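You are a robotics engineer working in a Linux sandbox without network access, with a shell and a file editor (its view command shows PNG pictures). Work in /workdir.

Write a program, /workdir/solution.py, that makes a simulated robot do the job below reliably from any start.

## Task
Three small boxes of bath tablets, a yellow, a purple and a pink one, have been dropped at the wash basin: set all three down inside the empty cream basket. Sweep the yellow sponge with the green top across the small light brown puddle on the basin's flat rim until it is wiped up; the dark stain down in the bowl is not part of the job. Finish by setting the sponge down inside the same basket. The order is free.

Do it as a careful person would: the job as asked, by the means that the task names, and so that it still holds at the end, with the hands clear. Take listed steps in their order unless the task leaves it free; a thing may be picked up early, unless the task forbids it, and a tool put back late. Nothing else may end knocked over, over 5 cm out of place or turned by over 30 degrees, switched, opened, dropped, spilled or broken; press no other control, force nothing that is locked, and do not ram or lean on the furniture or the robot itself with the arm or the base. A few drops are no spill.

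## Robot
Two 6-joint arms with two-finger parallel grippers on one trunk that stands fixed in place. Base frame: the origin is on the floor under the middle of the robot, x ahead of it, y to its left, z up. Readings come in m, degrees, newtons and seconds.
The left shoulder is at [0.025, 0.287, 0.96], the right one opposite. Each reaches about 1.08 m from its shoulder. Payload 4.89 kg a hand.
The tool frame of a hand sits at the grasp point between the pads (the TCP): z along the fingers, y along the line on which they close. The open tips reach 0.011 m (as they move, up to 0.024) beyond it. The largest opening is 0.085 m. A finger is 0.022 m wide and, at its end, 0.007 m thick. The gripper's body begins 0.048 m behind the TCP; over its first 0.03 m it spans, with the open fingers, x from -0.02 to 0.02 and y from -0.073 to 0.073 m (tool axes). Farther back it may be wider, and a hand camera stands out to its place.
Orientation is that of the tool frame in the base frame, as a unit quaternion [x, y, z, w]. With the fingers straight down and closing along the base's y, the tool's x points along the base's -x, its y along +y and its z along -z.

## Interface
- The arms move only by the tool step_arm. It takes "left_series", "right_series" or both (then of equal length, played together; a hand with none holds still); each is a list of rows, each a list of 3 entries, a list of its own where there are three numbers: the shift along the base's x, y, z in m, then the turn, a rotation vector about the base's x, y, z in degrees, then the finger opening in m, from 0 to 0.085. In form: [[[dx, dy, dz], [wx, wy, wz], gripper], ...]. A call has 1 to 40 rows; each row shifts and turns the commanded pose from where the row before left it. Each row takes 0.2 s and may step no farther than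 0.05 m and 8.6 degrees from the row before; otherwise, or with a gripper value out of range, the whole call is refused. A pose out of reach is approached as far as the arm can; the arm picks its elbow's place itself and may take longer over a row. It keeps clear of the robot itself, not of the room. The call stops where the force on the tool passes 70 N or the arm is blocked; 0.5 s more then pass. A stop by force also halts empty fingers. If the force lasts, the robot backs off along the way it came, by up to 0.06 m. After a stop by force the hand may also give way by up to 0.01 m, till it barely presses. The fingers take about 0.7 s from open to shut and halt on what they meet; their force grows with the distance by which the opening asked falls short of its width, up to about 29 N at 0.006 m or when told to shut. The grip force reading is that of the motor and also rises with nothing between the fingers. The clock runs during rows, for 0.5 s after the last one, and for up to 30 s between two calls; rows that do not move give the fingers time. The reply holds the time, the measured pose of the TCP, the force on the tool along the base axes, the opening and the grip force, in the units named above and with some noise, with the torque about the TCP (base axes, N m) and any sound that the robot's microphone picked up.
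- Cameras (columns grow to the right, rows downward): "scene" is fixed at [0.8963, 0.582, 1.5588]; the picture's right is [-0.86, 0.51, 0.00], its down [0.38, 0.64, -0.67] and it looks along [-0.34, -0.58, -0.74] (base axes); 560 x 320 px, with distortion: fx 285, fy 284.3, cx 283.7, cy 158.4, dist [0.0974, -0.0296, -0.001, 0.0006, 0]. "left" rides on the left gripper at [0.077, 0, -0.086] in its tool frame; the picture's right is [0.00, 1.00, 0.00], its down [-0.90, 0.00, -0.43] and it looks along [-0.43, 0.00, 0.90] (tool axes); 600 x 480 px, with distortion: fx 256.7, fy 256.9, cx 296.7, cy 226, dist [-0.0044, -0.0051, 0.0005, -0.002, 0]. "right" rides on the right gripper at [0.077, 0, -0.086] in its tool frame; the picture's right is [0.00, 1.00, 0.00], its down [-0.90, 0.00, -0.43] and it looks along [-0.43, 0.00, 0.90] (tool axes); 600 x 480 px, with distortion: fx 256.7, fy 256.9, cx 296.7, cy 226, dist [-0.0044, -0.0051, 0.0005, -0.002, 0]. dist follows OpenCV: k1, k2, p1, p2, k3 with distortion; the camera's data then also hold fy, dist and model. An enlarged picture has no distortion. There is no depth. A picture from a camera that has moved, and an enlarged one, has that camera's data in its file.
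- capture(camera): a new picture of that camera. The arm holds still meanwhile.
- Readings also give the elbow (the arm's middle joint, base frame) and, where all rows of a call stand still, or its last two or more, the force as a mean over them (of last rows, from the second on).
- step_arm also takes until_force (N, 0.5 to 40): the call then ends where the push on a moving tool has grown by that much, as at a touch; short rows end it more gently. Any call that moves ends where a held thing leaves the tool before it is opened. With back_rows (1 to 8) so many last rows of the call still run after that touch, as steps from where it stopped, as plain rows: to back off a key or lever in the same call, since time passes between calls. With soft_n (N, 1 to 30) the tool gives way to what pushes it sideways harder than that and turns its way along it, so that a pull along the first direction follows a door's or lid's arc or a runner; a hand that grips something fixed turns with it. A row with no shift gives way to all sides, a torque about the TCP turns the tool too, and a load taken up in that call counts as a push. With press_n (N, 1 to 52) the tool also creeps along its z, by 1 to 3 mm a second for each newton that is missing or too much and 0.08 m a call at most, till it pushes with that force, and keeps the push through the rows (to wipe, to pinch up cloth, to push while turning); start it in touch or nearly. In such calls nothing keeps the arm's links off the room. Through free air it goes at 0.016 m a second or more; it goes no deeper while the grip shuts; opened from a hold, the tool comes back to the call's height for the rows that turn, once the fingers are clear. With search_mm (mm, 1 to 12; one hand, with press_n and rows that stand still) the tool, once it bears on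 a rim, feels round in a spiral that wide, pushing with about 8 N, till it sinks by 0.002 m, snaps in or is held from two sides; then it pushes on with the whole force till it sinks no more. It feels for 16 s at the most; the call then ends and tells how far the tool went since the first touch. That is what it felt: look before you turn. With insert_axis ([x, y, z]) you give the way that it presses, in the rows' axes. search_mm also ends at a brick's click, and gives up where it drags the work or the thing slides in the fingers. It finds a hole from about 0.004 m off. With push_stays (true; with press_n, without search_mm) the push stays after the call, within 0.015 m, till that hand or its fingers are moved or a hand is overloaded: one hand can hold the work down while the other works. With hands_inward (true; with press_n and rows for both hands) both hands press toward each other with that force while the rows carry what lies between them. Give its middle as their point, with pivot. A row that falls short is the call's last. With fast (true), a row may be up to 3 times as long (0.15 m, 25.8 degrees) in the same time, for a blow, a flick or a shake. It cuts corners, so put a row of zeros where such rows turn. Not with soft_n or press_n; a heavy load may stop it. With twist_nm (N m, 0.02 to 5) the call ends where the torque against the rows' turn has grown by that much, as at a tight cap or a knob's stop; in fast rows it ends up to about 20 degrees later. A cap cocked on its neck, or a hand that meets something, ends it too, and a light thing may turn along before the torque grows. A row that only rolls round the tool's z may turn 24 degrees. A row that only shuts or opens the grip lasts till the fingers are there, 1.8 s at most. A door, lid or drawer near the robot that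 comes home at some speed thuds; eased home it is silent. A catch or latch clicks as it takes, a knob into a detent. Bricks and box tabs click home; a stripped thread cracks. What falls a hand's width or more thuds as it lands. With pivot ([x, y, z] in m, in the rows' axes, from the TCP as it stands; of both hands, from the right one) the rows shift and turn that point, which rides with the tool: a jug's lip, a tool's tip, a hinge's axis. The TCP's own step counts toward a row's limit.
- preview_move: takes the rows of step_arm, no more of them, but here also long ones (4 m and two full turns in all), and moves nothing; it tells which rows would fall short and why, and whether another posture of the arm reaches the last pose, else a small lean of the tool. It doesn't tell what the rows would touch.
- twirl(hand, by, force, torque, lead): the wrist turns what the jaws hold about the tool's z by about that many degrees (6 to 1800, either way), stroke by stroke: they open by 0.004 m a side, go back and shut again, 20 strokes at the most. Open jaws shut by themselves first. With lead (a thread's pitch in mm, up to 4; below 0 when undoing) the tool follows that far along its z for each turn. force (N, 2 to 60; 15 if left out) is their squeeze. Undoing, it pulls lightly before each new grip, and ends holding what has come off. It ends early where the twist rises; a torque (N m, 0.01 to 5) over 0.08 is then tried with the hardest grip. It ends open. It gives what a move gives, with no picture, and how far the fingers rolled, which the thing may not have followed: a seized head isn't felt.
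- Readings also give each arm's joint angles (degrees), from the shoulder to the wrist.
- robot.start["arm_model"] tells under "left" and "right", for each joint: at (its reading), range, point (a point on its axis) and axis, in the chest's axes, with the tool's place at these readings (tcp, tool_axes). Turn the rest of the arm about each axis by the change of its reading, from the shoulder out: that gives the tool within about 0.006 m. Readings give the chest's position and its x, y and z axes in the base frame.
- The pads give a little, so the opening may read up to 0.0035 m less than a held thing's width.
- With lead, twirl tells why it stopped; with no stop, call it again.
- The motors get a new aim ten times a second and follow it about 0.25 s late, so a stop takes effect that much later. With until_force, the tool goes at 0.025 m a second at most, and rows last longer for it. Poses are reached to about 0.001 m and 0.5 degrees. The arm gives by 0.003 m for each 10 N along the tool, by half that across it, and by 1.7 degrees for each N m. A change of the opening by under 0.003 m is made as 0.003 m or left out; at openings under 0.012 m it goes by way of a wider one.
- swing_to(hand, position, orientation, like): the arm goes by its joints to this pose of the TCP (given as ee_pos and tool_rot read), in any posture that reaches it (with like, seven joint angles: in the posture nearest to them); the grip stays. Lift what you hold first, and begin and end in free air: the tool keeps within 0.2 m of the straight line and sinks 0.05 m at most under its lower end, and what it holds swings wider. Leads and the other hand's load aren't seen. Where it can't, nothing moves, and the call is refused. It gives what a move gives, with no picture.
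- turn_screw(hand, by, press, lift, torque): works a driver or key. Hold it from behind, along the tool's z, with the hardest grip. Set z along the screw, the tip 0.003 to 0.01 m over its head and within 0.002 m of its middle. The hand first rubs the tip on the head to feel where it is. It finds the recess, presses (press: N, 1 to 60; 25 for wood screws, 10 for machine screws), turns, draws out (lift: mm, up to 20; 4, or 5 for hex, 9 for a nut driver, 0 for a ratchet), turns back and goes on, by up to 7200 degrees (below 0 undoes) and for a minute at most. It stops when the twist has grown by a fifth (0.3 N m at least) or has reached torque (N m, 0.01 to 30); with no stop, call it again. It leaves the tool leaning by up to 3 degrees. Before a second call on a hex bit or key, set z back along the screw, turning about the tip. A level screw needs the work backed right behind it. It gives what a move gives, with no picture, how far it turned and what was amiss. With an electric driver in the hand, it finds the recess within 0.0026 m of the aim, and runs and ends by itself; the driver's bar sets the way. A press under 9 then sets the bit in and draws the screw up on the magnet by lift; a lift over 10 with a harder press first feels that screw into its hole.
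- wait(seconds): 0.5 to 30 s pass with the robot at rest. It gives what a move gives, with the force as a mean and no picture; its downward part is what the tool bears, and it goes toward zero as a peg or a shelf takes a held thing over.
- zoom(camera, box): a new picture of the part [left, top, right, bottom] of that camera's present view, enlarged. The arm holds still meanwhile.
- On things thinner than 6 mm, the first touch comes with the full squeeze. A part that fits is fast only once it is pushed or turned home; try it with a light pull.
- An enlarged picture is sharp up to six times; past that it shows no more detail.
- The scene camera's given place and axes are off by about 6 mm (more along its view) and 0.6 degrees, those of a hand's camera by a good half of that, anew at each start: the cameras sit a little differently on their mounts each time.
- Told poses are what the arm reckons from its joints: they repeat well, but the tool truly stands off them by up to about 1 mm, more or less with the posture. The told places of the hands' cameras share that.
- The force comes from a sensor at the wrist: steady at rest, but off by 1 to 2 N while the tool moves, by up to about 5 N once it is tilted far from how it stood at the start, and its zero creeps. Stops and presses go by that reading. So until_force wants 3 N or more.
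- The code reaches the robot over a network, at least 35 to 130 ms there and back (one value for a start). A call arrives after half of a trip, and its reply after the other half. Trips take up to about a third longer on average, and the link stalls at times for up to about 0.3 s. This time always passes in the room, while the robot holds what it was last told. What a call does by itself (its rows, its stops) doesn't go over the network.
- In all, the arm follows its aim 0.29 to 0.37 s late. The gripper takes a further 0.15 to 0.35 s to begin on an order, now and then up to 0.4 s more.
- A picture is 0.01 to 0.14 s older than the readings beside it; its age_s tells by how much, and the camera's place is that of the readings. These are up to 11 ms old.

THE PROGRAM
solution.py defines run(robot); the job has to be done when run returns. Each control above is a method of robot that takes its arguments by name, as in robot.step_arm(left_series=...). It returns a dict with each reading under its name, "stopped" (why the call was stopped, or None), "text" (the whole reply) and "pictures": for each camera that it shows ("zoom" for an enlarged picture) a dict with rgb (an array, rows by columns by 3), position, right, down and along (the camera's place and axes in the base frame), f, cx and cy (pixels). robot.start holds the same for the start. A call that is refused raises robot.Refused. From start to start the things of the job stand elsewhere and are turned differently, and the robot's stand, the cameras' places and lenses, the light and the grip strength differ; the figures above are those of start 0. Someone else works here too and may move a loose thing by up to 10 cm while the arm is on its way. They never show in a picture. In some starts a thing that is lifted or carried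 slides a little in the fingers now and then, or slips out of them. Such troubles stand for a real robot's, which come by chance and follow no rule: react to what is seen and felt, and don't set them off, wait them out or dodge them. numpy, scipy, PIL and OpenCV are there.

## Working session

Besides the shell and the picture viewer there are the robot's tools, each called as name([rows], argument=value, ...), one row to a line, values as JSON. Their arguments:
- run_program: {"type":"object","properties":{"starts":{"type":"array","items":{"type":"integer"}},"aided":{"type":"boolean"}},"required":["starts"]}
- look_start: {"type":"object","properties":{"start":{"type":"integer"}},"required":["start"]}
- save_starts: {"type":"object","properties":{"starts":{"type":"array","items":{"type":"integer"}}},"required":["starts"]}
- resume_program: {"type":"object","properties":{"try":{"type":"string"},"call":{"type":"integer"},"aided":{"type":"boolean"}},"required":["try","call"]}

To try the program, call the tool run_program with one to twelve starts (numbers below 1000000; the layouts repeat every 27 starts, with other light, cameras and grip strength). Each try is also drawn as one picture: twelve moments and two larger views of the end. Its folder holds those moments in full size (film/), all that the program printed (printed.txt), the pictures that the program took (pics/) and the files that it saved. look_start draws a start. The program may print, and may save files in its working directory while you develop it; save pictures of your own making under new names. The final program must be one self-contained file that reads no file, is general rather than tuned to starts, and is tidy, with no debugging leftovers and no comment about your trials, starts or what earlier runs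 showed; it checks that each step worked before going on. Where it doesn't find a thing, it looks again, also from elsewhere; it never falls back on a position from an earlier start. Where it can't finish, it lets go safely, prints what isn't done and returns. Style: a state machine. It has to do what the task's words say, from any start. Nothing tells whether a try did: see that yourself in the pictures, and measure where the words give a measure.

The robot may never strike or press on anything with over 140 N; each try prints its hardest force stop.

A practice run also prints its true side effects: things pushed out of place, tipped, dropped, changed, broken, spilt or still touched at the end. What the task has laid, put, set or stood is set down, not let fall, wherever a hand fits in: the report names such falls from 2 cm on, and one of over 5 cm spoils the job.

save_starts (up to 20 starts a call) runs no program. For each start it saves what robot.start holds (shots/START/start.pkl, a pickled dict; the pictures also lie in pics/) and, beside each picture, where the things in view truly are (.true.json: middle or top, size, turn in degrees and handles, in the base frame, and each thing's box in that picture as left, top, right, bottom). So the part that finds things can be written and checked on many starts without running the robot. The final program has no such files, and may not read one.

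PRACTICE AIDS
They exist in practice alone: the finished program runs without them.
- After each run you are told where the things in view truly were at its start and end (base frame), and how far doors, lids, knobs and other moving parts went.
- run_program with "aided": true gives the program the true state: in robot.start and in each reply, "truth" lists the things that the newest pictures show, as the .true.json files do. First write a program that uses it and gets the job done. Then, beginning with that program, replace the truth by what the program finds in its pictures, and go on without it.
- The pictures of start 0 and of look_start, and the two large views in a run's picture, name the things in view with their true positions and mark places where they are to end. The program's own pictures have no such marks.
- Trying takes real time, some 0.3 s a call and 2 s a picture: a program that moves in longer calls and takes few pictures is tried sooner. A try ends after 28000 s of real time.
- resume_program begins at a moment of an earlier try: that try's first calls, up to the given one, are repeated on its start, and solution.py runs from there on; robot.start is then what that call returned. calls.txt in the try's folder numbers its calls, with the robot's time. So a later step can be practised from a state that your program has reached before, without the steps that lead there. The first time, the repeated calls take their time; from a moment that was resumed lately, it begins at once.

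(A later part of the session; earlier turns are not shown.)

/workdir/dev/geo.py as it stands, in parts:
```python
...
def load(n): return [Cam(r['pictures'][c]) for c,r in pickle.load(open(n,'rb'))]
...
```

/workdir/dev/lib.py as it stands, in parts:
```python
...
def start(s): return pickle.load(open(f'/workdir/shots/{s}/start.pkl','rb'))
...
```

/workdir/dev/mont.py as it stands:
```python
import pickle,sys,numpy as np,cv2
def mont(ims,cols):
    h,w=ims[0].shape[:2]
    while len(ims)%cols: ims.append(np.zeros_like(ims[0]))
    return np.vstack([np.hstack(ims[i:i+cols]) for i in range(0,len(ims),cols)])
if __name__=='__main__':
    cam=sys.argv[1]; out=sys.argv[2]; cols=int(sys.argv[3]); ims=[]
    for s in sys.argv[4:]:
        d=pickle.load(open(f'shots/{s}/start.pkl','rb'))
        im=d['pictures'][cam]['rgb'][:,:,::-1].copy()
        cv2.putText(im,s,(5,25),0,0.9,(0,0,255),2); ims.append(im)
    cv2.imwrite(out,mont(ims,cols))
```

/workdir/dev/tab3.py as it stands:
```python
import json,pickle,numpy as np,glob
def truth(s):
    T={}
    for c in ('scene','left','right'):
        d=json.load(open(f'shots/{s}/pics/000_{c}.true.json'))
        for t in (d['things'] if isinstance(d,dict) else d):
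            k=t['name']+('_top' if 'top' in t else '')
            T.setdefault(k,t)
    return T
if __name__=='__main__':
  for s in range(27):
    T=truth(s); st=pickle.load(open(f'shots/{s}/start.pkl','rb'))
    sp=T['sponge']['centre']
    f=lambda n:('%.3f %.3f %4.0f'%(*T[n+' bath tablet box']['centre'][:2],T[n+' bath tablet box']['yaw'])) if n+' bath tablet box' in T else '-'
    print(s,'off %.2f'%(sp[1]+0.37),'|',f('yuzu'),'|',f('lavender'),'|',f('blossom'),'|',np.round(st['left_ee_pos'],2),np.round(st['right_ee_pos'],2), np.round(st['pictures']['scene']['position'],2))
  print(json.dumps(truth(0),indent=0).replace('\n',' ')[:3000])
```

```bash
cd /workdir && cat src/p4.py; cat src/debug.py; cat build.sh
```

```text
# ------------------------------------------------------------------ the job

State = enum.Enum("State", "SURVEY CHOOSE PLAN APPROACH GRASP WIPE CARRY SET_DOWN RECOVER INSPECT DONE")


def pointing(yaw=0, ahead=0, right=0):
    """Tool axes with the fingers down, turned about the vertical, then tipped ahead or to the right."""
    return turn("x", -right) @ turn("y", -ahead) @ turn("z", yaw) @ turn("y", 180)


class Job:
    """The state machine.  Each state's method does one step, checks it and names the next state."""

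    STATIONS = {  # hand, place from the middle of the bowl, tool axes
        "left rest": ("left", (-0.2, 0.27, 1.1), pointing()),
        "right rest": ("right", (-0.255, -0.23, 1.08), pointing(ahead=15)),
        "bowl": ("left", (-0.04, 0.03, 0.97), pointing()),
        "basket": ("left", (-0.015, 0.35, 1.02), pointing()),
        "rim": ("right", (-0.09, -0.25, 0.96), pointing(90, right=25)),
        "bowl, right": ("right", (-0.06, -0.1, 0.97), pointing(90)),
        "bowl, left": ("left", (-0.03, 0.13, 0.97), pointing(-90)),
        "back": ("left", (0.0, 0.12, 1.0), pointing(ahead=22))}
    SEARCH = ("bowl", "basket", "rim", "bowl, right", "bowl, left", "back")
    MOST_STEPS, MOST_TROUBLES, MOST_WIPES = 260, 7, 4

    def __init__(self, robot):
        self.robot = robot
        self.arms = {hand: Arm(robot, hand) for hand in HANDS}
        self.world = self.planner = None
        self.name = self.grasp = None  # the thing in work and how it is to be taken
        self.arm = self.grip = None    # the arm in work and its grip while it holds the thing
        self.target = self.room = None  # where the held thing is to stand, and the clearance there
        self.casts = dict.fromkeys(HANDS, (0, None))  # each camera's tint, from its widest view of the basin
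        self.puddle = None             # the wet points that were last seen
        self.dry = self.swept = False  # the rim was seen dry; it was swept since it was last seen
        self.wipes = self.looks = 0
        self.basket_checked = False
        self.delivered, self.troubles = set(), dict.fromkeys(THINGS + (None,), 0)

    def run(self):
        steps = {State.SURVEY: self.survey, State.CHOOSE: self.choose, State.PLAN: self.plan,
                 State.APPROACH: self.approach, State.GRASP: self.take, State.WIPE: self.wipe,
                 State.CARRY: self.carry, State.SET_DOWN: self.set_down, State.RECOVER: self.recover,
                 State.INSPECT: self.inspect}
        state = State.SURVEY
        for _ in range(self.MOST_STEPS):
            if DEBUG: DEBUG("state", state.name, self.name, self, None)
            try:
                state = steps[state]()
            except (Trouble, self.robot.Refused) as trouble:
                print(f"{state.name.lower()}, {self.name or 'looking round'}: {trouble}")
                self.troubles[self.name] += 1
                state = State.RECOVER
            if state is State.DONE or self.troubles[None] >= self.MOST_TROUBLES:
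                break
        self.finish()

    # -------------------------------------------------------------- shared steps

    def go(self, arm, tool):
        """Take an arm through free air to a pose, with whatever it holds."""
        loaded = self.grip is not None and arm is self.arm
        points = gripper_points(self.grip.width if loaded else arm.opening)
        if loaded:
            points = np.vstack([points, self.grip.body()])
        way = self.planner.route(arm, tool, points, self.name if loaded else None)
        for start, end in zip(way, way[1:]):
            arm.travel(arm.forward(arm.swing(start, end, 0.025 if loaded else 0.035, eased=True)[0])[0])

    def station(self, name):
        hand, place, axes = self.STATIONS[name]
        return self.arms[hand], make_pose(self.world.basin.origin + place, axes)

    def rest(self, hand):
        arm, tool = self.station(f"{hand} rest")
        if np.linalg.norm(arm.tool[:3, 3] - tool[:3, 3]) > 0.03:
            self.go(arm, tool)

    def work_at(self, arm, tool):
        """Go to a pose once the other arm is out of the way."""
        self.rest("right" if arm.hand == "left" else "left")
        self.go(arm, tool)

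    def look(self, arm):
        view = arm.view()
        self.casts[arm.hand] = max(self.casts[arm.hand], view.measure_cast(self.world.basin), key=lambda cast: cast[0])
        view.sort_colours(self.casts[arm.hand][1])
        return view

    def look_from(self, station):
        arm, tool = self.station(station)
        self.work_at(arm, tool)
        if arm.opening < MAX_OPENING and not (self.grip and arm is self.arm):
            arm.set_fingers(MAX_OPENING)
        view = self.look(arm)
        if self.grip and arm is self.arm:
            view.hide(Block(arm.tool @ self.grip.pose, self.grip.size))
        return view

    def notice(self, view):
        """Update the things that are not in a hand; returns the names of those seen."""
        names = [name for name in THINGS[::-1] if not (self.grip and name == self.name)]
        return {name for name in names if self.world.find_thing(name, view)}

    def seek(self, name):
        """Look for a thing from one station after another."""
        first = ("rim",) if name == SPONGE and not self.wipes else ()
        for station in first + self.SEARCH:
            if name in self.notice(self.look_from(station)):
                return
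        raise Trouble("it is nowhere to be seen")

    def seek_basket(self):
        for station in ("basket", "left rest", "bowl, left"):
            view = self.look_from(station)
            if self.world.find_basket(view):
                return view
        raise Trouble("the basket is nowhere to be seen")

    def check_rim(self):
        """Find the puddle, or what is left of it; only a clear view of its place shows it dry."""
        for station in ("rim", "right rest", "bowl, right"):
            view = self.look_from(station)
            self.notice(view)
            patches, seen = self.world.find_puddle(view)
            if DEBUG: DEBUG("puddle", station, patches, seen, [view])
            if self.puddle is None and patches and len(patches[0]) > 100:
                self.puddle = patches[0]
                return
            if self.puddle is not None:
                middle = self.puddle.mean(0)
                left_over = [patch for patch in patches if np.linalg.norm(patch.mean(0) - middle) < 0.1]
                shown = (np.linalg.norm(self.puddle[::5, None] - seen[np.linalg.norm(seen - middle, axis=1) < 0.1],
                                        axis=-1).min(1, initial=1) < 0.003).mean()
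                if left_over or shown > 0.95:
                    self.puddle = np.vstack([self.puddle] + left_over)
                    self.dry, self.swept = not left_over, False
                    return
        raise Trouble("the puddle's place can't be seen")

    def check_grip(self):
        """Look how the thing sits in the hand, and raise Trouble if it is gone."""
        view = self.look(self.arm)
        held = self.world.find_held(self.name, view, Block(self.arm.tool @ self.grip.pose, self.grip.size))
        if held is not None:
            self.grip = Grip(self.name, np.linalg.inv(self.arm.tool) @ held.pose, held.size)
        elif not self.arm.squeezing:
            self.grip = None
            raise Trouble("it is not in the hand")
        view.hide(Block(self.arm.tool @ self.grip.pose, self.grip.size))
        return view

    def to_wipe(self):
        """The puddle if the thing in work is wanted for wiping, else None."""
        wanted = self.name == SPONGE and not (self.dry or self.swept) and self.wipes < self.MOST_WIPES
        return self.puddle if wanted else None

    def left_to_do(self):
        return [name for name in THINGS if name not in self.delivered and self.troubles[name] < self.MOST_TROUBLES]

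    def direct_grasp(self, name, puddle):
        """The best grasp by the hand that wipes the puddle or, if none is given, that fills the basket."""
        arm = self.arms["left" if puddle is None else "right"]
        return self.planner.grasp(arm, name, lambda grips: self.planner.room_to_use(name, grips, puddle))

    def destination(self):
        """Where the held thing goes next and the room there: the basket if this grip will do, else the bowl."""
        if self.arm.hand == "left" and self.to_wipe() is None:
            (room,), (pose,) = self.planner.basket_places(self.name, [self.grip])
            if room > Planner.LEAST:
                return pose, room
        (room,), (pose,) = self.planner.handover_places(self.arm, self.name, [self.grip], self.to_wipe())
        if room < Planner.LEAST:
            raise Trouble("no free place to set it down")
        return pose, room

    def let_go(self):
        """Lower the held thing into the bowl till it touches, and open the hand."""
        spot = self.world.basin.origin + [-0.01, 0.06 if self.arm.hand == "left" else -0.06, 0.85]
        self.go(self.arm, make_pose(spot, pointing()))
        self.arm.feel_to(raised(self.arm.tool, Basin.FLOOR - spot[2]), 0.004)
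        self.grip = None
        self.world.things.pop(self.name, None)
        self.arm.set_fingers(MAX_OPENING)
        self.arm.rise(0.12)

    # -------------------------------------------------------------- states

    def survey(self):
        """Find the basin, the basket, the stain and the things."""
        if self.world is None:
            views = [arm.view() if self.troubles[None] else arm.view(self.robot.start) for arm in self.arms.values()]
            basin = find_basin(views + [View(self.robot.start["pictures"]["scene"])])
            if basin is None:
                for arm in self.arms.values():
                    arm.travel(arm.line(make_pose([-0.02, -0.05 * arm.tool[1, 3], 0.02]) @ arm.tool, 0.01))
                raise Trouble("the basin is not recognised")
            self.world = World(basin)
            self.planner = Planner(self.world, self.arms)
        basket_view = self.seek_basket()
        bowl_view = self.look_from("bowl")
        self.world.basin = find_basin([basket_view, bowl_view], self.world.basin) or self.world.basin
        self.world.find_stain(bowl_view)
        self.notice(bowl_view)
        return State.CHOOSE

    def choose(self):
        """The boxes first, and of those one that can go straight into the basket; then the sponge."""
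        world, self.name, self.looks = self.world, None, 0
        todo = self.left_to_do()
        if not todo:
            return State.INSPECT
        boxes = sorted(set(todo) & set(BOXES) & set(world.things), key=lambda name: -world.things[name].centre[1])
        direct = (name for name in boxes if (grasp := self.direct_grasp(name, None)) and grasp.room >= Planner.ENOUGH)
        self.name = next(direct, (boxes + todo)[0])
        if self.name == SPONGE and not self.dry and (self.puddle is None or self.swept):
            self.check_rim()
        if self.name not in world.things:
            self.seek(self.name)
        return State.PLAN

    def plan(self):
        """Take the thing with the hand that needs it if there is room, else for a handover."""
        planner, name, puddle = self.planner, self.name, self.to_wipe()
        grasp = self.direct_grasp(name, puddle)
        for arm in self.arms.values():
            if grasp is None or grasp.room < Planner.ENOUGH:
                other = planner.grasp(arm, name, lambda grips: planner.handover_places(arm, name, grips, puddle)[0])
                if other and (grasp is None or other.room > grasp.room + 0.003):
                    grasp = other
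        if grasp is None:
            raise Trouble("no grasp with room round it")
        self.grasp, self.arm = grasp, grasp.arm
        return State.APPROACH

    def approach(self):
        """Hover over the thing and make sure that it still stands as planned."""
        planned = self.world.things[self.name]
        self.arm.opening = self.grasp.grip.wide
        self.work_at(self.arm, raised(self.grasp.tool, Planner.HOVER))
        if self.name not in self.notice(self.look(self.arm)):
            raise Trouble("it is not where it was")
        self.looks += 1
        if self.world.things[self.name].differs_by(planned) < (0.003 if self.looks < 3 else 0.007):
            return State.GRASP
        if self.looks > 6:
            raise Trouble("its place doesn't become clear")
        return State.PLAN

    def take(self):
        """Come down round the thing, close on it, lift it and see that it came along."""
        arm, grip, planned = self.arm, self.grasp.grip, self.world.things[self.name]
        if arm.feel_to(self.grasp.tool, 0.005):
            self.planner.barred.append(self.grasp.tool)
            raise Trouble("the hand touched something on the way down")
        seen = self.world.find_thing(self.name, self.look(arm))
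        if not seen or np.linalg.norm((self.world.things[self.name].centre - planned.centre)[:2]) > 0.011:
            raise Trouble("it is not between the fingers")
        arm.set_fingers(grip.squeeze)
        self.grip, self.looks = grip, 0
        del self.world.things[self.name]
        arm.rise(Planner.HOVER)
        self.check_grip()
        return self.onward()

    def onward(self):
        """The state that follows once the thing is safely in the hand."""
        puddle, self.target, self.basket_checked = self.to_wipe(), None, False
        if puddle is not None and self.arm.hand == "right":
            if self.planner.wiping_lanes(puddle, [self.grip])[0][0] > Planner.LEAST:
                return State.WIPE
        return State.CARRY

    def wipe(self):
        """Press the sponge on the rim and sweep it to and fro over the puddle, lane by lane."""
        arm = self.arm
        lanes = self.planner.wiping_lanes(self.puddle, [self.grip])[1][0] @ self.grip.tool_in_thing
        self.work_at(arm, raised(lanes[0, 0], 0.04))
        if not arm.feel_to(raised(lanes[0, 0], -0.012), 0.003) or arm.tool[2, 3] > lanes[0, 0, 2, 3] + 0.02:
            raise Trouble("the sponge did not come down on the rim")
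        self.wipes += 1
        for far, near in lanes:
            ends = [arm.tool[:2, 3], far[:2, 3], near[:2, 3], far[:2, 3]]
            path = np.vstack([np.linspace(a, b, int(np.linalg.norm(b - a) / 0.009) + 4)[1:] for a, b in zip(ends, ends[1:])])
            stopped = arm.follow(make_pose(stack_xyz(*path.T, arm.tool[2, 3]), far[:3, :3]),
                                 press_n=6.0, insert_axis=[0, 0, -1])
            if stopped:
                raise Trouble(f"the stroke was stopped: {stopped}")
        self.swept = True
        arm.rise(0.06)
        self.check_grip()
        return State.CARRY

    def carry(self):
        """Bring the thing over its place and make sure that grip and place are still as planned."""
        arm, world = self.arm, self.world
        self.looks += 1
        if self.looks > 6:
            raise Trouble("the place for it doesn't become clear")
        if self.target is None:
            self.target, self.room = self.destination()
        self.work_at(arm, raised(self.target @ self.grip.tool_in_thing, Planner.HOVER))
        view = self.check_grip()
        if world.basket.covers(self.target[:3, 3]) and not (self.basket_checked or world.basket_stays(view)):
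            self.notice(self.seek_basket())
            self.target, self.basket_checked = None, True
            return State.CARRY
        self.notice(view)
        room = self.planner.room_to_put(arm, self.name, [self.grip], self.target[None])[0, 0]
        if room < max(min(self.room - 0.002, 0.005), Planner.LEAST):
            self.target, self.room = self.destination()
        hover = raised(self.target @ self.grip.tool_in_thing, Planner.HOVER)
        if np.linalg.norm(hover[:3, 3] - arm.tool[:3, 3]) > 0.02 or angle_between(hover, arm.tool) > 10:
            return State.CARRY
        self.go(arm, hover)
        return State.SET_DOWN

    def set_down(self):
        """Lower the thing till it stands, let go, rise and see where it is."""
        arm, tool = self.arm, self.target @ self.grip.tool_in_thing
        if not (arm.feel_to(raised(tool, 0.012), 0.005) or arm.feel_to(raised(tool, -0.015), 0.002)):
            raise Trouble("it met no ground")
        if arm.tool[2, 3] > tool[2, 3] + 0.006:
            self.check_grip()
            sole = Block(arm.tool @ self.grip.pose, self.grip.size).corners()[:, 2].min()
            if sole > self.target[2, 3] - self.grip.size[2] / 2 + 0.01:
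                self.planner.barred.append(tool)
                raise Trouble("something is in its way")
        arm.set_fingers(self.grip.loose)
        self.world.things[self.name], self.grip = Block(arm.tool @ self.grip.pose, self.grip.size), None
        arm.rise(Planner.HOVER)
        self.notice(self.look(arm))
        if self.world.in_basket(self.name):
            self.delivered.add(self.name)
        return State.CHOOSE

    def recover(self):
        """Get clear, find out whether the hand still holds the thing, and else look for it anew."""
        if self.name is None:
            return State.SURVEY
        arm, self.looks = self.arm, 0
        if arm is not None:
            if self.grip is None and arm.opening < self.grasp.grip.loose:
                arm.set_fingers(self.grasp.grip.loose)
            height = np.clip(self.world.support(arm.tool[:3, 3]) + 0.13 - arm.tool[2, 3], 0, 0.1)
            if height > 0.005:
                arm.follow(arm.line(raised(arm.tool, height), 0.01))
        if self.grip is not None:
            self.check_grip()
            if self.troubles[self.name] < self.MOST_TROUBLES:
                return self.onward()
            self.let_go()
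        self.world.things.pop(self.name, None)
        return State.CHOOSE

    def inspect(self):
        """See that all lies in the basket; what has left it is fetched again."""
        seen = self.notice(self.seek_basket())
        sponge = self.world.things.get(SPONGE)
        for name in sorted(self.delivered):
            covered = name != SPONGE and sponge and sponge.gap(self.world.things[name].centre) < 0.03
            if not (self.world.in_basket(name) and (name in seen or covered)):
                self.delivered.remove(name)
                self.troubles[name] += 1
                del self.world.things[name]
        return State.CHOOSE if self.left_to_do() else State.DONE

    def finish(self):
        """Leave the hands empty and clear, and tell what is not done."""
        try:
            if self.grip is not None:
                self.let_go()
            for hand in HANDS if self.world else ():
                self.rest(hand)
        except (Trouble, self.robot.Refused) as trouble:
            print(f"Not done: clearing the hands ({trouble}).")
        undone = [f"the {name} is not set down in the basket" for name in THINGS if name not in self.delivered]
        undone += [] if self.dry else ["the puddle is not wiped up"]
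        print("Not done: " + "; ".join(undone) + "." if undone else "Done: the rim is dry and all lies in the basket.")


def run(robot):
    Job(robot).run()


# ---- development harness
import pickle as _pk, time as _tm
_TN={'yellow box':'yuzu bath tablet box','purple box':'lavender bath tablet box','pink box':'blossom bath tablet box','sponge':'sponge'}
_LOG=open('log.txt','w',buffering=1)
def print(*a):
    _LOG.write(' '.join(map(str,a))+'\n')
    if str(a[0]).startswith(('Done','Not done')): __import__('builtins').print(*a)
class _Spy:
    def __init__(s,r):
        s.r=r; s.start=r.start; s.Refused=r.Refused; s.last=r.start; s.truth={}; s.shots=[]; s.job=None; s.note(r.start)
    def note(s,rep):
        if rep.get('truth') is not None and rep.get('pictures'):
            for t in rep['truth']:
                k=t['name']+('_top' if 'top' in t else '')
                old=s.truth.get(k)
                if old and k not in('baby oil bottle','toothbrush') and 'centre' in t and k not in _TN.values() and np.linalg.norm(np.subtract(old['centre'],t['centre']))>0.003: print('   !! moved',k,old['centre'],t['centre'],old.get('yaw'),t.get('yaw'))
                j=s.job; held=j and j.name and k==_TN[j.name] and s.state not in('APPROACH','CHOOSE','SURVEY','INSPECT')
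                if old and k in _TN.values() and not held and np.linalg.norm(np.subtract(old['centre'],t['centre']))>0.008: print('   !! moved',k,old['centre'],t['centre'],t.get('yaw'))
                if old and 'top' in t and np.linalg.norm(np.subtract(old['top'],t['top']))>0.003: print('   !! moved',k,old['top'],t['top'],t.get('yaw'))
                s.truth[k]=t
            s.fresh={t['name'] for t in rep['truth']}
    def step_arm(s,**kw):
        rep=s.last=s.r.step_arm(**kw)
        h='left' if 'left_series' in kw else 'right'
        touch=rep['stopped'] and 'as much as was asked' in rep['text'] and s.state in('SET_DOWN','WIPE') and 'leant' not in rep['text']
        if touch: print(f"   .. touch at {rep[h+'_ee_pos']} g {rep[h+'_grasp_force']}"+(f" dz {(rep[h+'_ee_pos'][2]-(s.job.target@s.job.grip.tool_in_thing)[2,3])*1000:.0f}" if s.state=='SET_DOWN' else ''))
        elif rep['stopped'] or 'ound' in rep['text'] or 'hear' in rep['text'] or 'leant' in rep['text']:
            extra=[l for l in rep['text'].split('\n') if not l.startswith(('left','right','chest','time_s'))]
            print('   ..',h,'t',rep['time_s'],rep[h+'_ee_pos'],'F',rep[h+'_contact_force'],'w',rep[h+'_opening'],'g',rep[h+'_grasp_force'],' / '.join(extra).replace('the force on the tool changed by as much as was asked; the commanded pose now lies on','TOUCH')[:200])
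        return rep
    def capture(s,camera):
        rep=s.r.capture(camera=camera); s.note(rep); j=s.job; a=j.arms[camera]; w=j.world
        s.shots.append(dict(hand=camera,picture=rep['pictures'][camera],tool=a.tool,width=a.width,truth=dict(s.truth),state=s.state,name=j.name,time=s.last['time_s'],
            grip=j.grip and (j.grip.pose,j.grip.size),basin=w and w.basin.origin,basket=w and w.basket and w.basket.place,things=w and {k:(b.pose,b.size) for k,b in w.things.items()}))
        return rep
def run(robot):
    global DEBUG
    spy=_Spy(robot); np.set_printoptions(precision=3,suppress=True,linewidth=200); t0=_tm.process_time()
    def DEBUG(kind,name,a,b,views):
        n=len(spy.shots)-1
        if kind=='state':
            spy.job=b; spy.state=name; extra=''
            if name=='APPROACH': g=b.grasp; extra=f'{g.arm.hand} room {g.room*1000:.0f} lean {g.grip.lean:.0f} w {g.grip.width} camup {g.tool[2,0]>0}'
            if name=='SET_DOWN': extra=f'{b.target[:3,3]} uv {b.world.basket.inside.local(b.target[:3,3])[:2]} lean {b.grip.lean:.0f} w {b.arm.width}'
            print(f"[{spy.last['time_s']:.0f}s cpu {_tm.process_time()-t0:.0f}] {name} {a or ''} {extra}")
        elif kind in('thing','held'):
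            if a is None: 
                if name==spy.job.name: print(f'   #{n} {kind} {name} none')
                return
            t=spy.truth.get(_TN[name]); e=''
            if t and _TN[name] in spy.fresh:
                e=f" err {((a.centre-t['centre'])*1000).round().astype(int)}"
                if 'tilt' in t: e+=f" true tilt {t['tilt']}"
                if 'yaw' in t and t.get('tilt',9)<5 and name!=SPONGE:
                    ax=a.pose[:3,np.argmax(a.size*(1-abs(a.pose[2,:3])))]; e+=f" dyaw {(np.degrees(np.arctan2(ax[1],ax[0]))-t['yaw']+90)%180-90:.0f}"
            if kind=='held':
                g=np.linalg.inv(spy.job.arm.tool); e+=f" g {spy.last[spy.job.arm.hand+'_grasp_force']} w {spy.job.arm.width} adj {((g@a.pose-spy.job.grip.pose)[:3,3]*1000).round()} {angle_between(g@a.pose,spy.job.grip.pose):.0f}"
            thin=a.pose[:3,np.argmin(a.size)]
            if name==spy.job.name or (views and t and np.linalg.norm(a.centre-t['centre'])>0.012): print(f"   #{n} {kind} {name} {b:.2f}{'' if views else ' NO'} {a.centre} thin-elev {np.degrees(np.arcsin(min(1,abs(thin[2])))):.0f}{e}")
        elif kind=='basket':
            t=spy.truth.get('soap basket_top')
            print(f'   #{n} basket {b:.2f}/{views:.2f}',a and a.place,'' if not(a and t) else f"err {((a.place[:2]-t['top'][:2])*1000).round()} {(a.place[2]-t['yaw']-90+180)%360-180:.1f}")
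        elif kind=='basin': print('   basin',a,f'{b:.2f}')
        elif kind=='route':
            if b<0.012: print('   route',name,[int(i) for i in a],f'least {b*1000:.0f}')
        elif kind=='puddle': print(f'   #{n} puddle',name,[(len(p),p.min(0)[:2],p.max(0)[:2]) for p in a],len(b))
    try: Job(spy).run()
    finally: _pk.dump(spy.shots,open('shots.pkl','wb'))
#!/bin/bash
# build.sh dev | final
cd /workdir
if [ "$1" = final ]; then cat src/p[0-9].py | grep -v 'DEBUG' > solution.py; else cat src/p[0-9].py src/debug.py > solution.py; fi
python -c "import ast;ast.parse(open('solution.py').read())" && wc -l solution.py
```

```bash
cd /workdir && grep -v '^\[' runs/016_start105/log.txt | head -150; ls runs/016_start105
```

```text
   basin [ 0.766 -0.061] 2.50
   #0 basket 0.92/0.92 [0.769 0.305 6.751] err [-6.  0.] 0.8
   basin [ 0.769 -0.063] 2.12
   #2 thing purple box 0.95 [ 0.741 -0.117  0.673] thin-elev 0 err [-3 -7  0] true tilt 0 dyaw -0
   #2 thing yellow box 0.95 [0.809 0.063 0.673] thin-elev 0 err [ -6 -14   0] true tilt 0 dyaw 2
   #3 thing purple box 0.95 [ 0.743 -0.116  0.673] thin-elev 0 err [-1 -6  0] true tilt 0 dyaw -0
   #3 thing yellow box 0.98 [0.81  0.063 0.673] thin-elev 0 err [ -5 -14   0] true tilt 0 dyaw 1
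   #4 thing purple box 0.97 [ 0.743 -0.116  0.673] thin-elev 0 err [-1 -6  0] true tilt 0 dyaw 0
   #5 held purple box 0.97 [ 0.743 -0.116  0.756] thin-elev 0 err [-3 -6  0] g 4.2 w 0.0562 adj [-0. -1.  1.] 0
   #6 held purple box 0.96 [0.82  0.354 0.907] thin-elev 0 err [ 3 -5  1] g 4.0 w 0.0562 adj [-1. -1.  2.] 0
   #6 basket 0.96/0.92 [0.777 0.33  5.912] err [ 2. 25.] -0.1
   #7 basket 0.92/0.92 [0.769 0.304 6.145] err [-6. -1.] 0.1
   #7 basket 0.92/0.92 [0.769 0.304 6.017] err [-6. -1.] 0.0
   #8 held purple box 0.97 [0.819 0.35  0.908] thin-elev 0 err [ 3 -4  0] g 4.1 w 0.0554 adj [-1. -0.  1.] 0
   .. touch at [0.8167, 0.3435, 0.8461] g 5.0 dz -0
   #9 thing purple box 0.96 [0.819 0.35  0.823] thin-elev 0 err [ 4 -5 -1]
   #10 thing yellow box 0.99 [0.809 0.077 0.673] thin-elev 0 err [-6  0  0] true tilt 0 dyaw 0
   #11 thing yellow box 0.98 [0.809 0.077 0.673] thin-elev 0 err [-6  0  0] true tilt 0 dyaw 0
   #12 held yellow box 0.97 [0.807 0.076 0.76 ] thin-elev 1 err [-8  0  3] g 5.1 w 0.0554 adj [ 3. -2. -2.] 1
   #13 held yellow box 0.98 [0.822 0.315 0.908] thin-elev 0 err [-2  7  4] g 4.2 w 0.0554 adj [ 0. -0.  0.] 0
   #13 basket 0.92/0.84 [0.768 0.311 5.766] err [-7.  6.] -0.2
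   .. touch at [0.8245, 0.3109, 0.8473] g 4.8 dz 4
   #14 thing yellow box 0.98 [0.822 0.314 0.823] thin-elev 0 err [-3  7 -1]
   #15 thing pink box 0.96 [ 0.857 -0.135  0.673] thin-elev 0 err [-7 -2  0] true tilt 0 dyaw -1
   #16 thing pink box 0.97 [ 0.856 -0.136  0.673] thin-elev 0 err [-8 -3  0] true tilt 0 dyaw -0
   #17 thing pink box 0.94 [ 0.856 -0.136  0.673] thin-elev 0 err [-8 -3  0] true tilt 0 dyaw -0
   #18 held pink box 0.96 [ 0.857 -0.136  0.757] thin-elev 0 err [-7 -2  0] g 5.8 w 0.0158 adj [-0. -1.  0.] 0
   #19 held pink box 0.97 [0.705 0.087 0.757] thin-elev 0 err [-2 -7  0] g 6.5 w 0.0155 adj [ 0. -1.  0.] 0
   .. touch at [0.6994, 0.0845, 0.6991] g 5.5 dz -1
   #20 thing pink box 0.95 [0.704 0.088 0.673] thin-elev 0 err [-2 -7  0]
   #21 thing pink box 0.96 [0.713 0.096 0.673] thin-elev 0 err [7 1 0]
   #22 thing pink box 0.98 [0.712 0.097 0.673] thin-elev 0 err [6 2 0]
   #23 thing pink box 0.95 [0.714 0.096 0.673] thin-elev 0 err [8 1 0]
   #24 held pink box 0.95 [0.713 0.099 0.756] thin-elev 1 err [6 1 0] g 4.2 w 0.0554 adj [-0. -3.  1.] 0
   #25 held pink box 0.98 [0.827 0.28  0.908] thin-elev 0 err [ 4 -5  0] g 4.0 w 0.0554 adj [0. 0. 0.] 0
   #25 basket 0.90/0.84 [0.777 0.306 7.393] err [2. 1.] 1.4
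   #26 held pink box 0.98 [0.738 0.301 0.908] thin-elev 0 err [ 4 -5  0] g 3.8 w 0.0551 adj [0. 0. 0.] 0
   #26 basket 0.89/0.80 [0.781 0.306 6.129] err [6. 1.] 0.1
   #27 basket 0.93/0.93 [0.769 0.304 6.293] err [-6. -1.] 0.3
   #27 basket 0.93/0.92 [0.769 0.304 6.326] err [-6. -1.] 0.3
   #28 held pink box 0.98 [0.739 0.301 0.907] thin-elev 0 err [ 4 -5 -1] g 3.7 w 0.0551 adj [ 0. -0.  2.] 0
   .. touch at [0.7357, 0.2977, 0.8471] g 4.7 dz -2
   #29 thing pink box 0.97 [0.739 0.301 0.823] thin-elev 0 err [ 4 -5 -1]
   #30 thing sponge 0.96 [ 0.75  -0.421  0.806] thin-elev 90 err [ 0 -1  0] true tilt 0
   #30 puddle rim [(1081, array([ 0.609, -0.453]), array([ 0.685, -0.373])), (59, array([ 0.805, -0.407]), array([ 0.823, -0.385]))] 17734
   route right [0, 9] least 4
   #31 thing sponge 0.93 [ 0.748 -0.417  0.806] thin-elev 90 err [-2  3  0] true tilt 0
   route right [0, 9] least 5
   #32 thing sponge 0.95 [ 0.748 -0.416  0.806] thin-elev 90 err [-2  4  0] true tilt 0
   #33 thing sponge 0.83 [ 0.747 -0.42   0.806] thin-elev 90 err [-3  0  0] true tilt 0
   #34 held sponge 0.93 [ 0.747 -0.417  0.889] thin-elev 90 err [-1  6  4] true tilt 1 g 6.0 w 0.0443 adj [0. 1. 1.] 0
   route right [0, 6, 9] least 9
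   .. touch at [0.7133, -0.397, 0.822] g 7.0
   #35 held sponge 0.95 [ 0.708 -0.424  0.855] thin-elev 89 err [-1  3  1] true tilt 0 g 6.1 w 0.0443 adj [0. 2. 5.] 1
carry, sponge: no free place to set it down
   #36 held sponge 0.97 [ 0.707 -0.424  0.902] thin-elev 89 err [-2  3  1] true tilt 0 g 5.6 w 0.0443 adj [0. 0. 0.] 0
carry, sponge: no free place to set it down
   #37 held sponge 0.97 [ 0.707 -0.424  0.902] thin-elev 89 err [-2  3  1] true tilt 0 g 5.6 w 0.0443 adj [0. 0. 0.] 0
carry, sponge: no free place to set it down
   #38 held sponge 0.97 [ 0.707 -0.424  0.902] thin-elev 89 err [-2  3  1] true tilt 0 g 5.6 w 0.0443 adj [0. 0. 0.] 0
carry, sponge: no free place to set it down
   #39 held sponge 0.97 [ 0.707 -0.424  0.902] thin-elev 89 err [-2  3  1] true tilt 0 g 5.6 w 0.0443 adj [0. 0. 0.] 0
carry, sponge: no free place to set it down
   #40 held sponge 0.97 [ 0.707 -0.424  0.902] thin-elev 89 err [-2  3  1] true tilt 0 g 5.6 w 0.0443 adj [0. 0. 0.] 0
carry, sponge: no free place to set it down
   #41 held sponge 0.97 [ 0.707 -0.424  0.902] thin-elev 89 err [-2  3  1] true tilt 0 g 5.6 w 0.0443 adj [0. 0. 0.] 0
carry, sponge: no free place to set it down
   #42 held sponge 0.97 [ 0.707 -0.424  0.902] thin-elev 89 err [-2  3  1] true tilt 0 g 5.6 w 0.0443 adj [0. 0. 0.] 0
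   .. right t 278.9 [0.7599, -0.123, 0.6984] F [1.0, -0.6, 2.6] w 0.0446 g 6.1 stopped in row 40 (right hand): TOUCH the row's line, as far along as the tool got
   !! moved sponge [0.709, -0.427, 0.901] [0.782, -0.125, 0.659] 177.0
   #43 basket 0.93/0.93 [0.769 0.305 6.454] err [-6. -0.] 0.5
   #43 basket 0.93/0.93 [0.769 0.305 6.505] err [-6. -0.] 0.5
Not done: the sponge is not set down in the basket; the puddle is not wiped up.
calls.txt
film
film.png
log.txt
pics
printed.txt
shots.pkl
solution.py
```

```bash
cd /workdir && cat dev/lib.py && cat dev/show.py && ls runs | tail -30 && ls shots | head -40 && ls shots/0 shots/0/pics && cat shots/0/pics/*left.true.json | head -60
```

```text
import sys,pickle,glob,time,json,os
sys.path.insert(0,'/workdir/dev')
from tab3 import truth
from mont import mont
for f in sorted(glob.glob('/workdir/src/p[0-9].py')): exec(compile(open(f).read(),f,'exec'))
np.set_printoptions(precision=3,suppress=True,linewidth=200)
def start(s): return pickle.load(open(f'/workdir/shots/{s}/start.pkl','rb'))
def tool_of(r,h): return make_pose(r[h+'_ee_pos'],Rotation.from_quat(r[h+'_tool_rot']).as_matrix())
def start_views(st): return [View(st['pictures'][h],tool_of(st,h),st[h+'_opening']) for h in HANDS]+[View(st['pictures']['scene'])]
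def shots(run): return pickle.load(open(glob.glob("/workdir/runs/%03d_start%s/shots.pkl"%(int(str(run).split(":")[0]),(str(run).split(":")+["*"])[1]))[0],"rb"))
def world_of(sh):
    w=World(Basin(sh['basin'][:2]))
    if sh['basket'] is not None: w.basket=Basket(*sh['basket'])
    w.things={k:Block(*v) for k,v in (sh['things'] or {}).items()}
    return w
def casts_of(S):
    c={}
    for sh in S:
        if sh['hand'] in c and c[sh['hand']][0]>1400: sh['cast']=c[sh['hand']][1]; continue
        m=View(sh['picture'],sh['tool'],sh['width']).measure_cast(Basin(sh['basin'][:2]))
        c[sh['hand']]=max(c.get(sh['hand'],(0,0)),m,key=lambda x:x[0]); sh['cast']=c[sh['hand']][1]
    return S
_shots=shots
def shots(run): return casts_of(_shots(run))
TN={'yellow box':'yuzu bath tablet box','purple box':'lavender bath tablet box','pink box':'blossom bath tablet box','sponge':'sponge'}
def view_of(sh,w=None):
    global DEBUG
    old=DEBUG; DEBUG=lambda *a:None
    v=View(sh['picture'],sh['tool'],sh['width']); v.sort_colours(sh['cast']); DEBUG=old; return v
PAL={'stain':(40,40,40),'cream':(200,255,255),'puddle':(0,160,160),'handle':(0,80,200),'sponge':(255,255,0),'yellow box':(0,255,255),'green':(0,200,0),'purple box':(255,0,120),'pink box':(200,120,255)}
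def paint(v):
    m=np.full(v.rgb.shape,110,np.uint8)
    for k,c in PAL.items(): m[v.colour[k]]=c
    m[v.hidden]=0; return m
def pic(v,g=1.25): return np.ascontiguousarray(np.clip(v.rgb[:,:,::-1]*g,0,255).astype(np.uint8))
def wire(im,v,b,c=(0,0,255)):
    q=v.project(b.corners())
    for i,j in EDGES: cv2.line(im,tuple((q[i]*16).astype(int)),tuple((q[j]*16).astype(int)),c,1,cv2.LINE_AA,4)
# show.py RUN:START:IDX ...   picture + classes + fresh fits (red: belief before, green: fit now)
exec(open('/workdir/dev/lib.py').read())
A=[];B=[];cache={}; run=None
for a in sys.argv[1:]:
    if ':' in a: run,i=a.rsplit(':',1)
    else: i=a
    i=int(i); S=cache[run]=cache.get(run) or shots(run)
    sh=S[i]; w=world_of(sh); v=view_of(sh,w); im=pic(v); m=paint(v); DEBUG=lambda *a:None
    old=list(w.things.values())+([w.basket.inside] if w.basket else []); new=[]
    if sh['grip'] is not None:
        exp=Block(sh['tool']@sh['grip'][0],sh['grip'][1]); h=w.find_held(sh['name'],v,exp); old.append(exp); v.hide(h or exp); new+=[h] if h else []
    if w.basket and sh['tool'][1,3]>w.basin.origin[1]+0.25 and w.find_basket(v): new.append(w.basket.inside)
    for n in THINGS[::-1]:
        if not(sh['grip'] is not None and n==sh['name']) and w.find_thing(n,v): new.append(w.things[n])
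    for b in old: wire(m,v,b)
    for b in new: wire(m,v,b,(255,0,0))
    cv2.putText(im,f"{run} {i} {sh['state']} {sh['name']}",(5,470),0,0.7,(0,255,255),2); A.append(im); B.append(m)
n=len(A)
im=mont(A+B,n) if n<=3 else mont([x for k in range(0,n,3) for x in (A[k:k+3]+[A[0]*0]*3)[:3]+(B[k:k+3]+[A[0]*0]*3)[:3]],3)
cv2.imwrite('/workdir/dev/m1.png',cv2.resize(im,None,fx=0.7,fy=0.7,interpolation=cv2.INTER_AREA))
003_start0
004_start0
005_start10
006_start10
007_start0
008_start0
009_start0
010_start0
011_start0
012_start1
012_start4
012_start6
012_start9
013_start9
014_start9
015_start9
016_start102
016_start103
016_start105
016_start4
016_start6
016_start9
0
1
10
11
12
13
14
15
16
17
18
19
2
20
21
22
23
24
25
26
3
4
5
6
7
8
9
shots/0:
pics
start.pkl

shots/0/pics:
000_left.json
000_left.png
000_left.true.json
000_right.json
000_right.png
000_right.true.json
000_scene.json
000_scene.png
000_scene.true.json
{"time_s": 0.0, "things": [{"name": "yuzu bath tablet box", "centre": [0.854, 0.111, 0.673], "size": [0.06, 0.022, 0.06], "yaw": 123.0, "tilt": 0, "foot_top_z": [0.643, 0.703], "box": [265, 266, 291, 297]}, {"name": "soap basket", "top": [0.775, 0.355, 0.793], "size": [0.11, 0.24], "yaw": -84.0}, {"name": "lavender bath tablet box", "centre": [0.746, -0.012, 0.673], "size": [0.06, 0.022, 0.06], "yaw": -111.0, "tilt": 0, "foot_top_z": [0.643, 0.703], "box": [204, 229, 239, 257]}, {"name": "blossom bath tablet box", "centre": [0.825, -0.083, 0.673], "size": [0.06, 0.022, 0.06], "yaw": 177.0, "tilt": 0, "foot_top_z": [0.643, 0.703], "box": [190, 254, 205, 261]}, {"name": "sponge", "centre": [0.75, -0.37, 0.806], "corners": [[0.78, -0.415, 0.793], [0.78, -0.325, 0.793], [0.72, -0.325, 0.793], [0.72, -0.415, 0.819]], "top_z": 0.822, "box": [-36, 261, 45, 300]}, {"name": "hand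 towel", "centre": [0.623, -0.471, 1.028], "corners": [[0.694, -0.484, 1.131], [0.677, -0.441, 0.791], [0.548, -0.46, 0.904], [0.555, -0.482, 1.222]], "top_z": 1.259, "own_corners": [[0.677, -0.441, 0.791], [0.555, -0.466, 0.771], [0.555, -0.475, 0.836], [0.686, -0.483, 0.842]], "lies_open": 0.05}, {"name": "soap basket", "centre": [0.771, 0.354, 0.833], "size": [0.135, 0.278, 0.086], "yaw": -84.0, "tilt": 0, "foot_top_z": [0.79, 0.876], "box": [366, 219, 477, 372]}, {"name": "toothbrush", "centre": [0.851, -0.376, 0.885], "size": [0.01, 0.017, 0.175], "yaw": 10.0, "tilt": 0, "foot_top_z": [0.798, 0.973], "box": [-36, 328, 22, 379]}]}
```

```bash
cd /workdir && python - <<'E'
import pickle,cv2,numpy as np
ims=[]
for s in (0,5,9):
    st=pickle.load(open(f'shots/{s}/start.pkl','rb'))
    row=[]
    for h in('left','right'):
        row.append(np.array(st['pictures'][h]['rgb']))
    ims.append(np.hstack(row))
cv2.imwrite('dev/m1.png',np.vstack(ims)[...,::-1])
E
```

```text
(no output)
```

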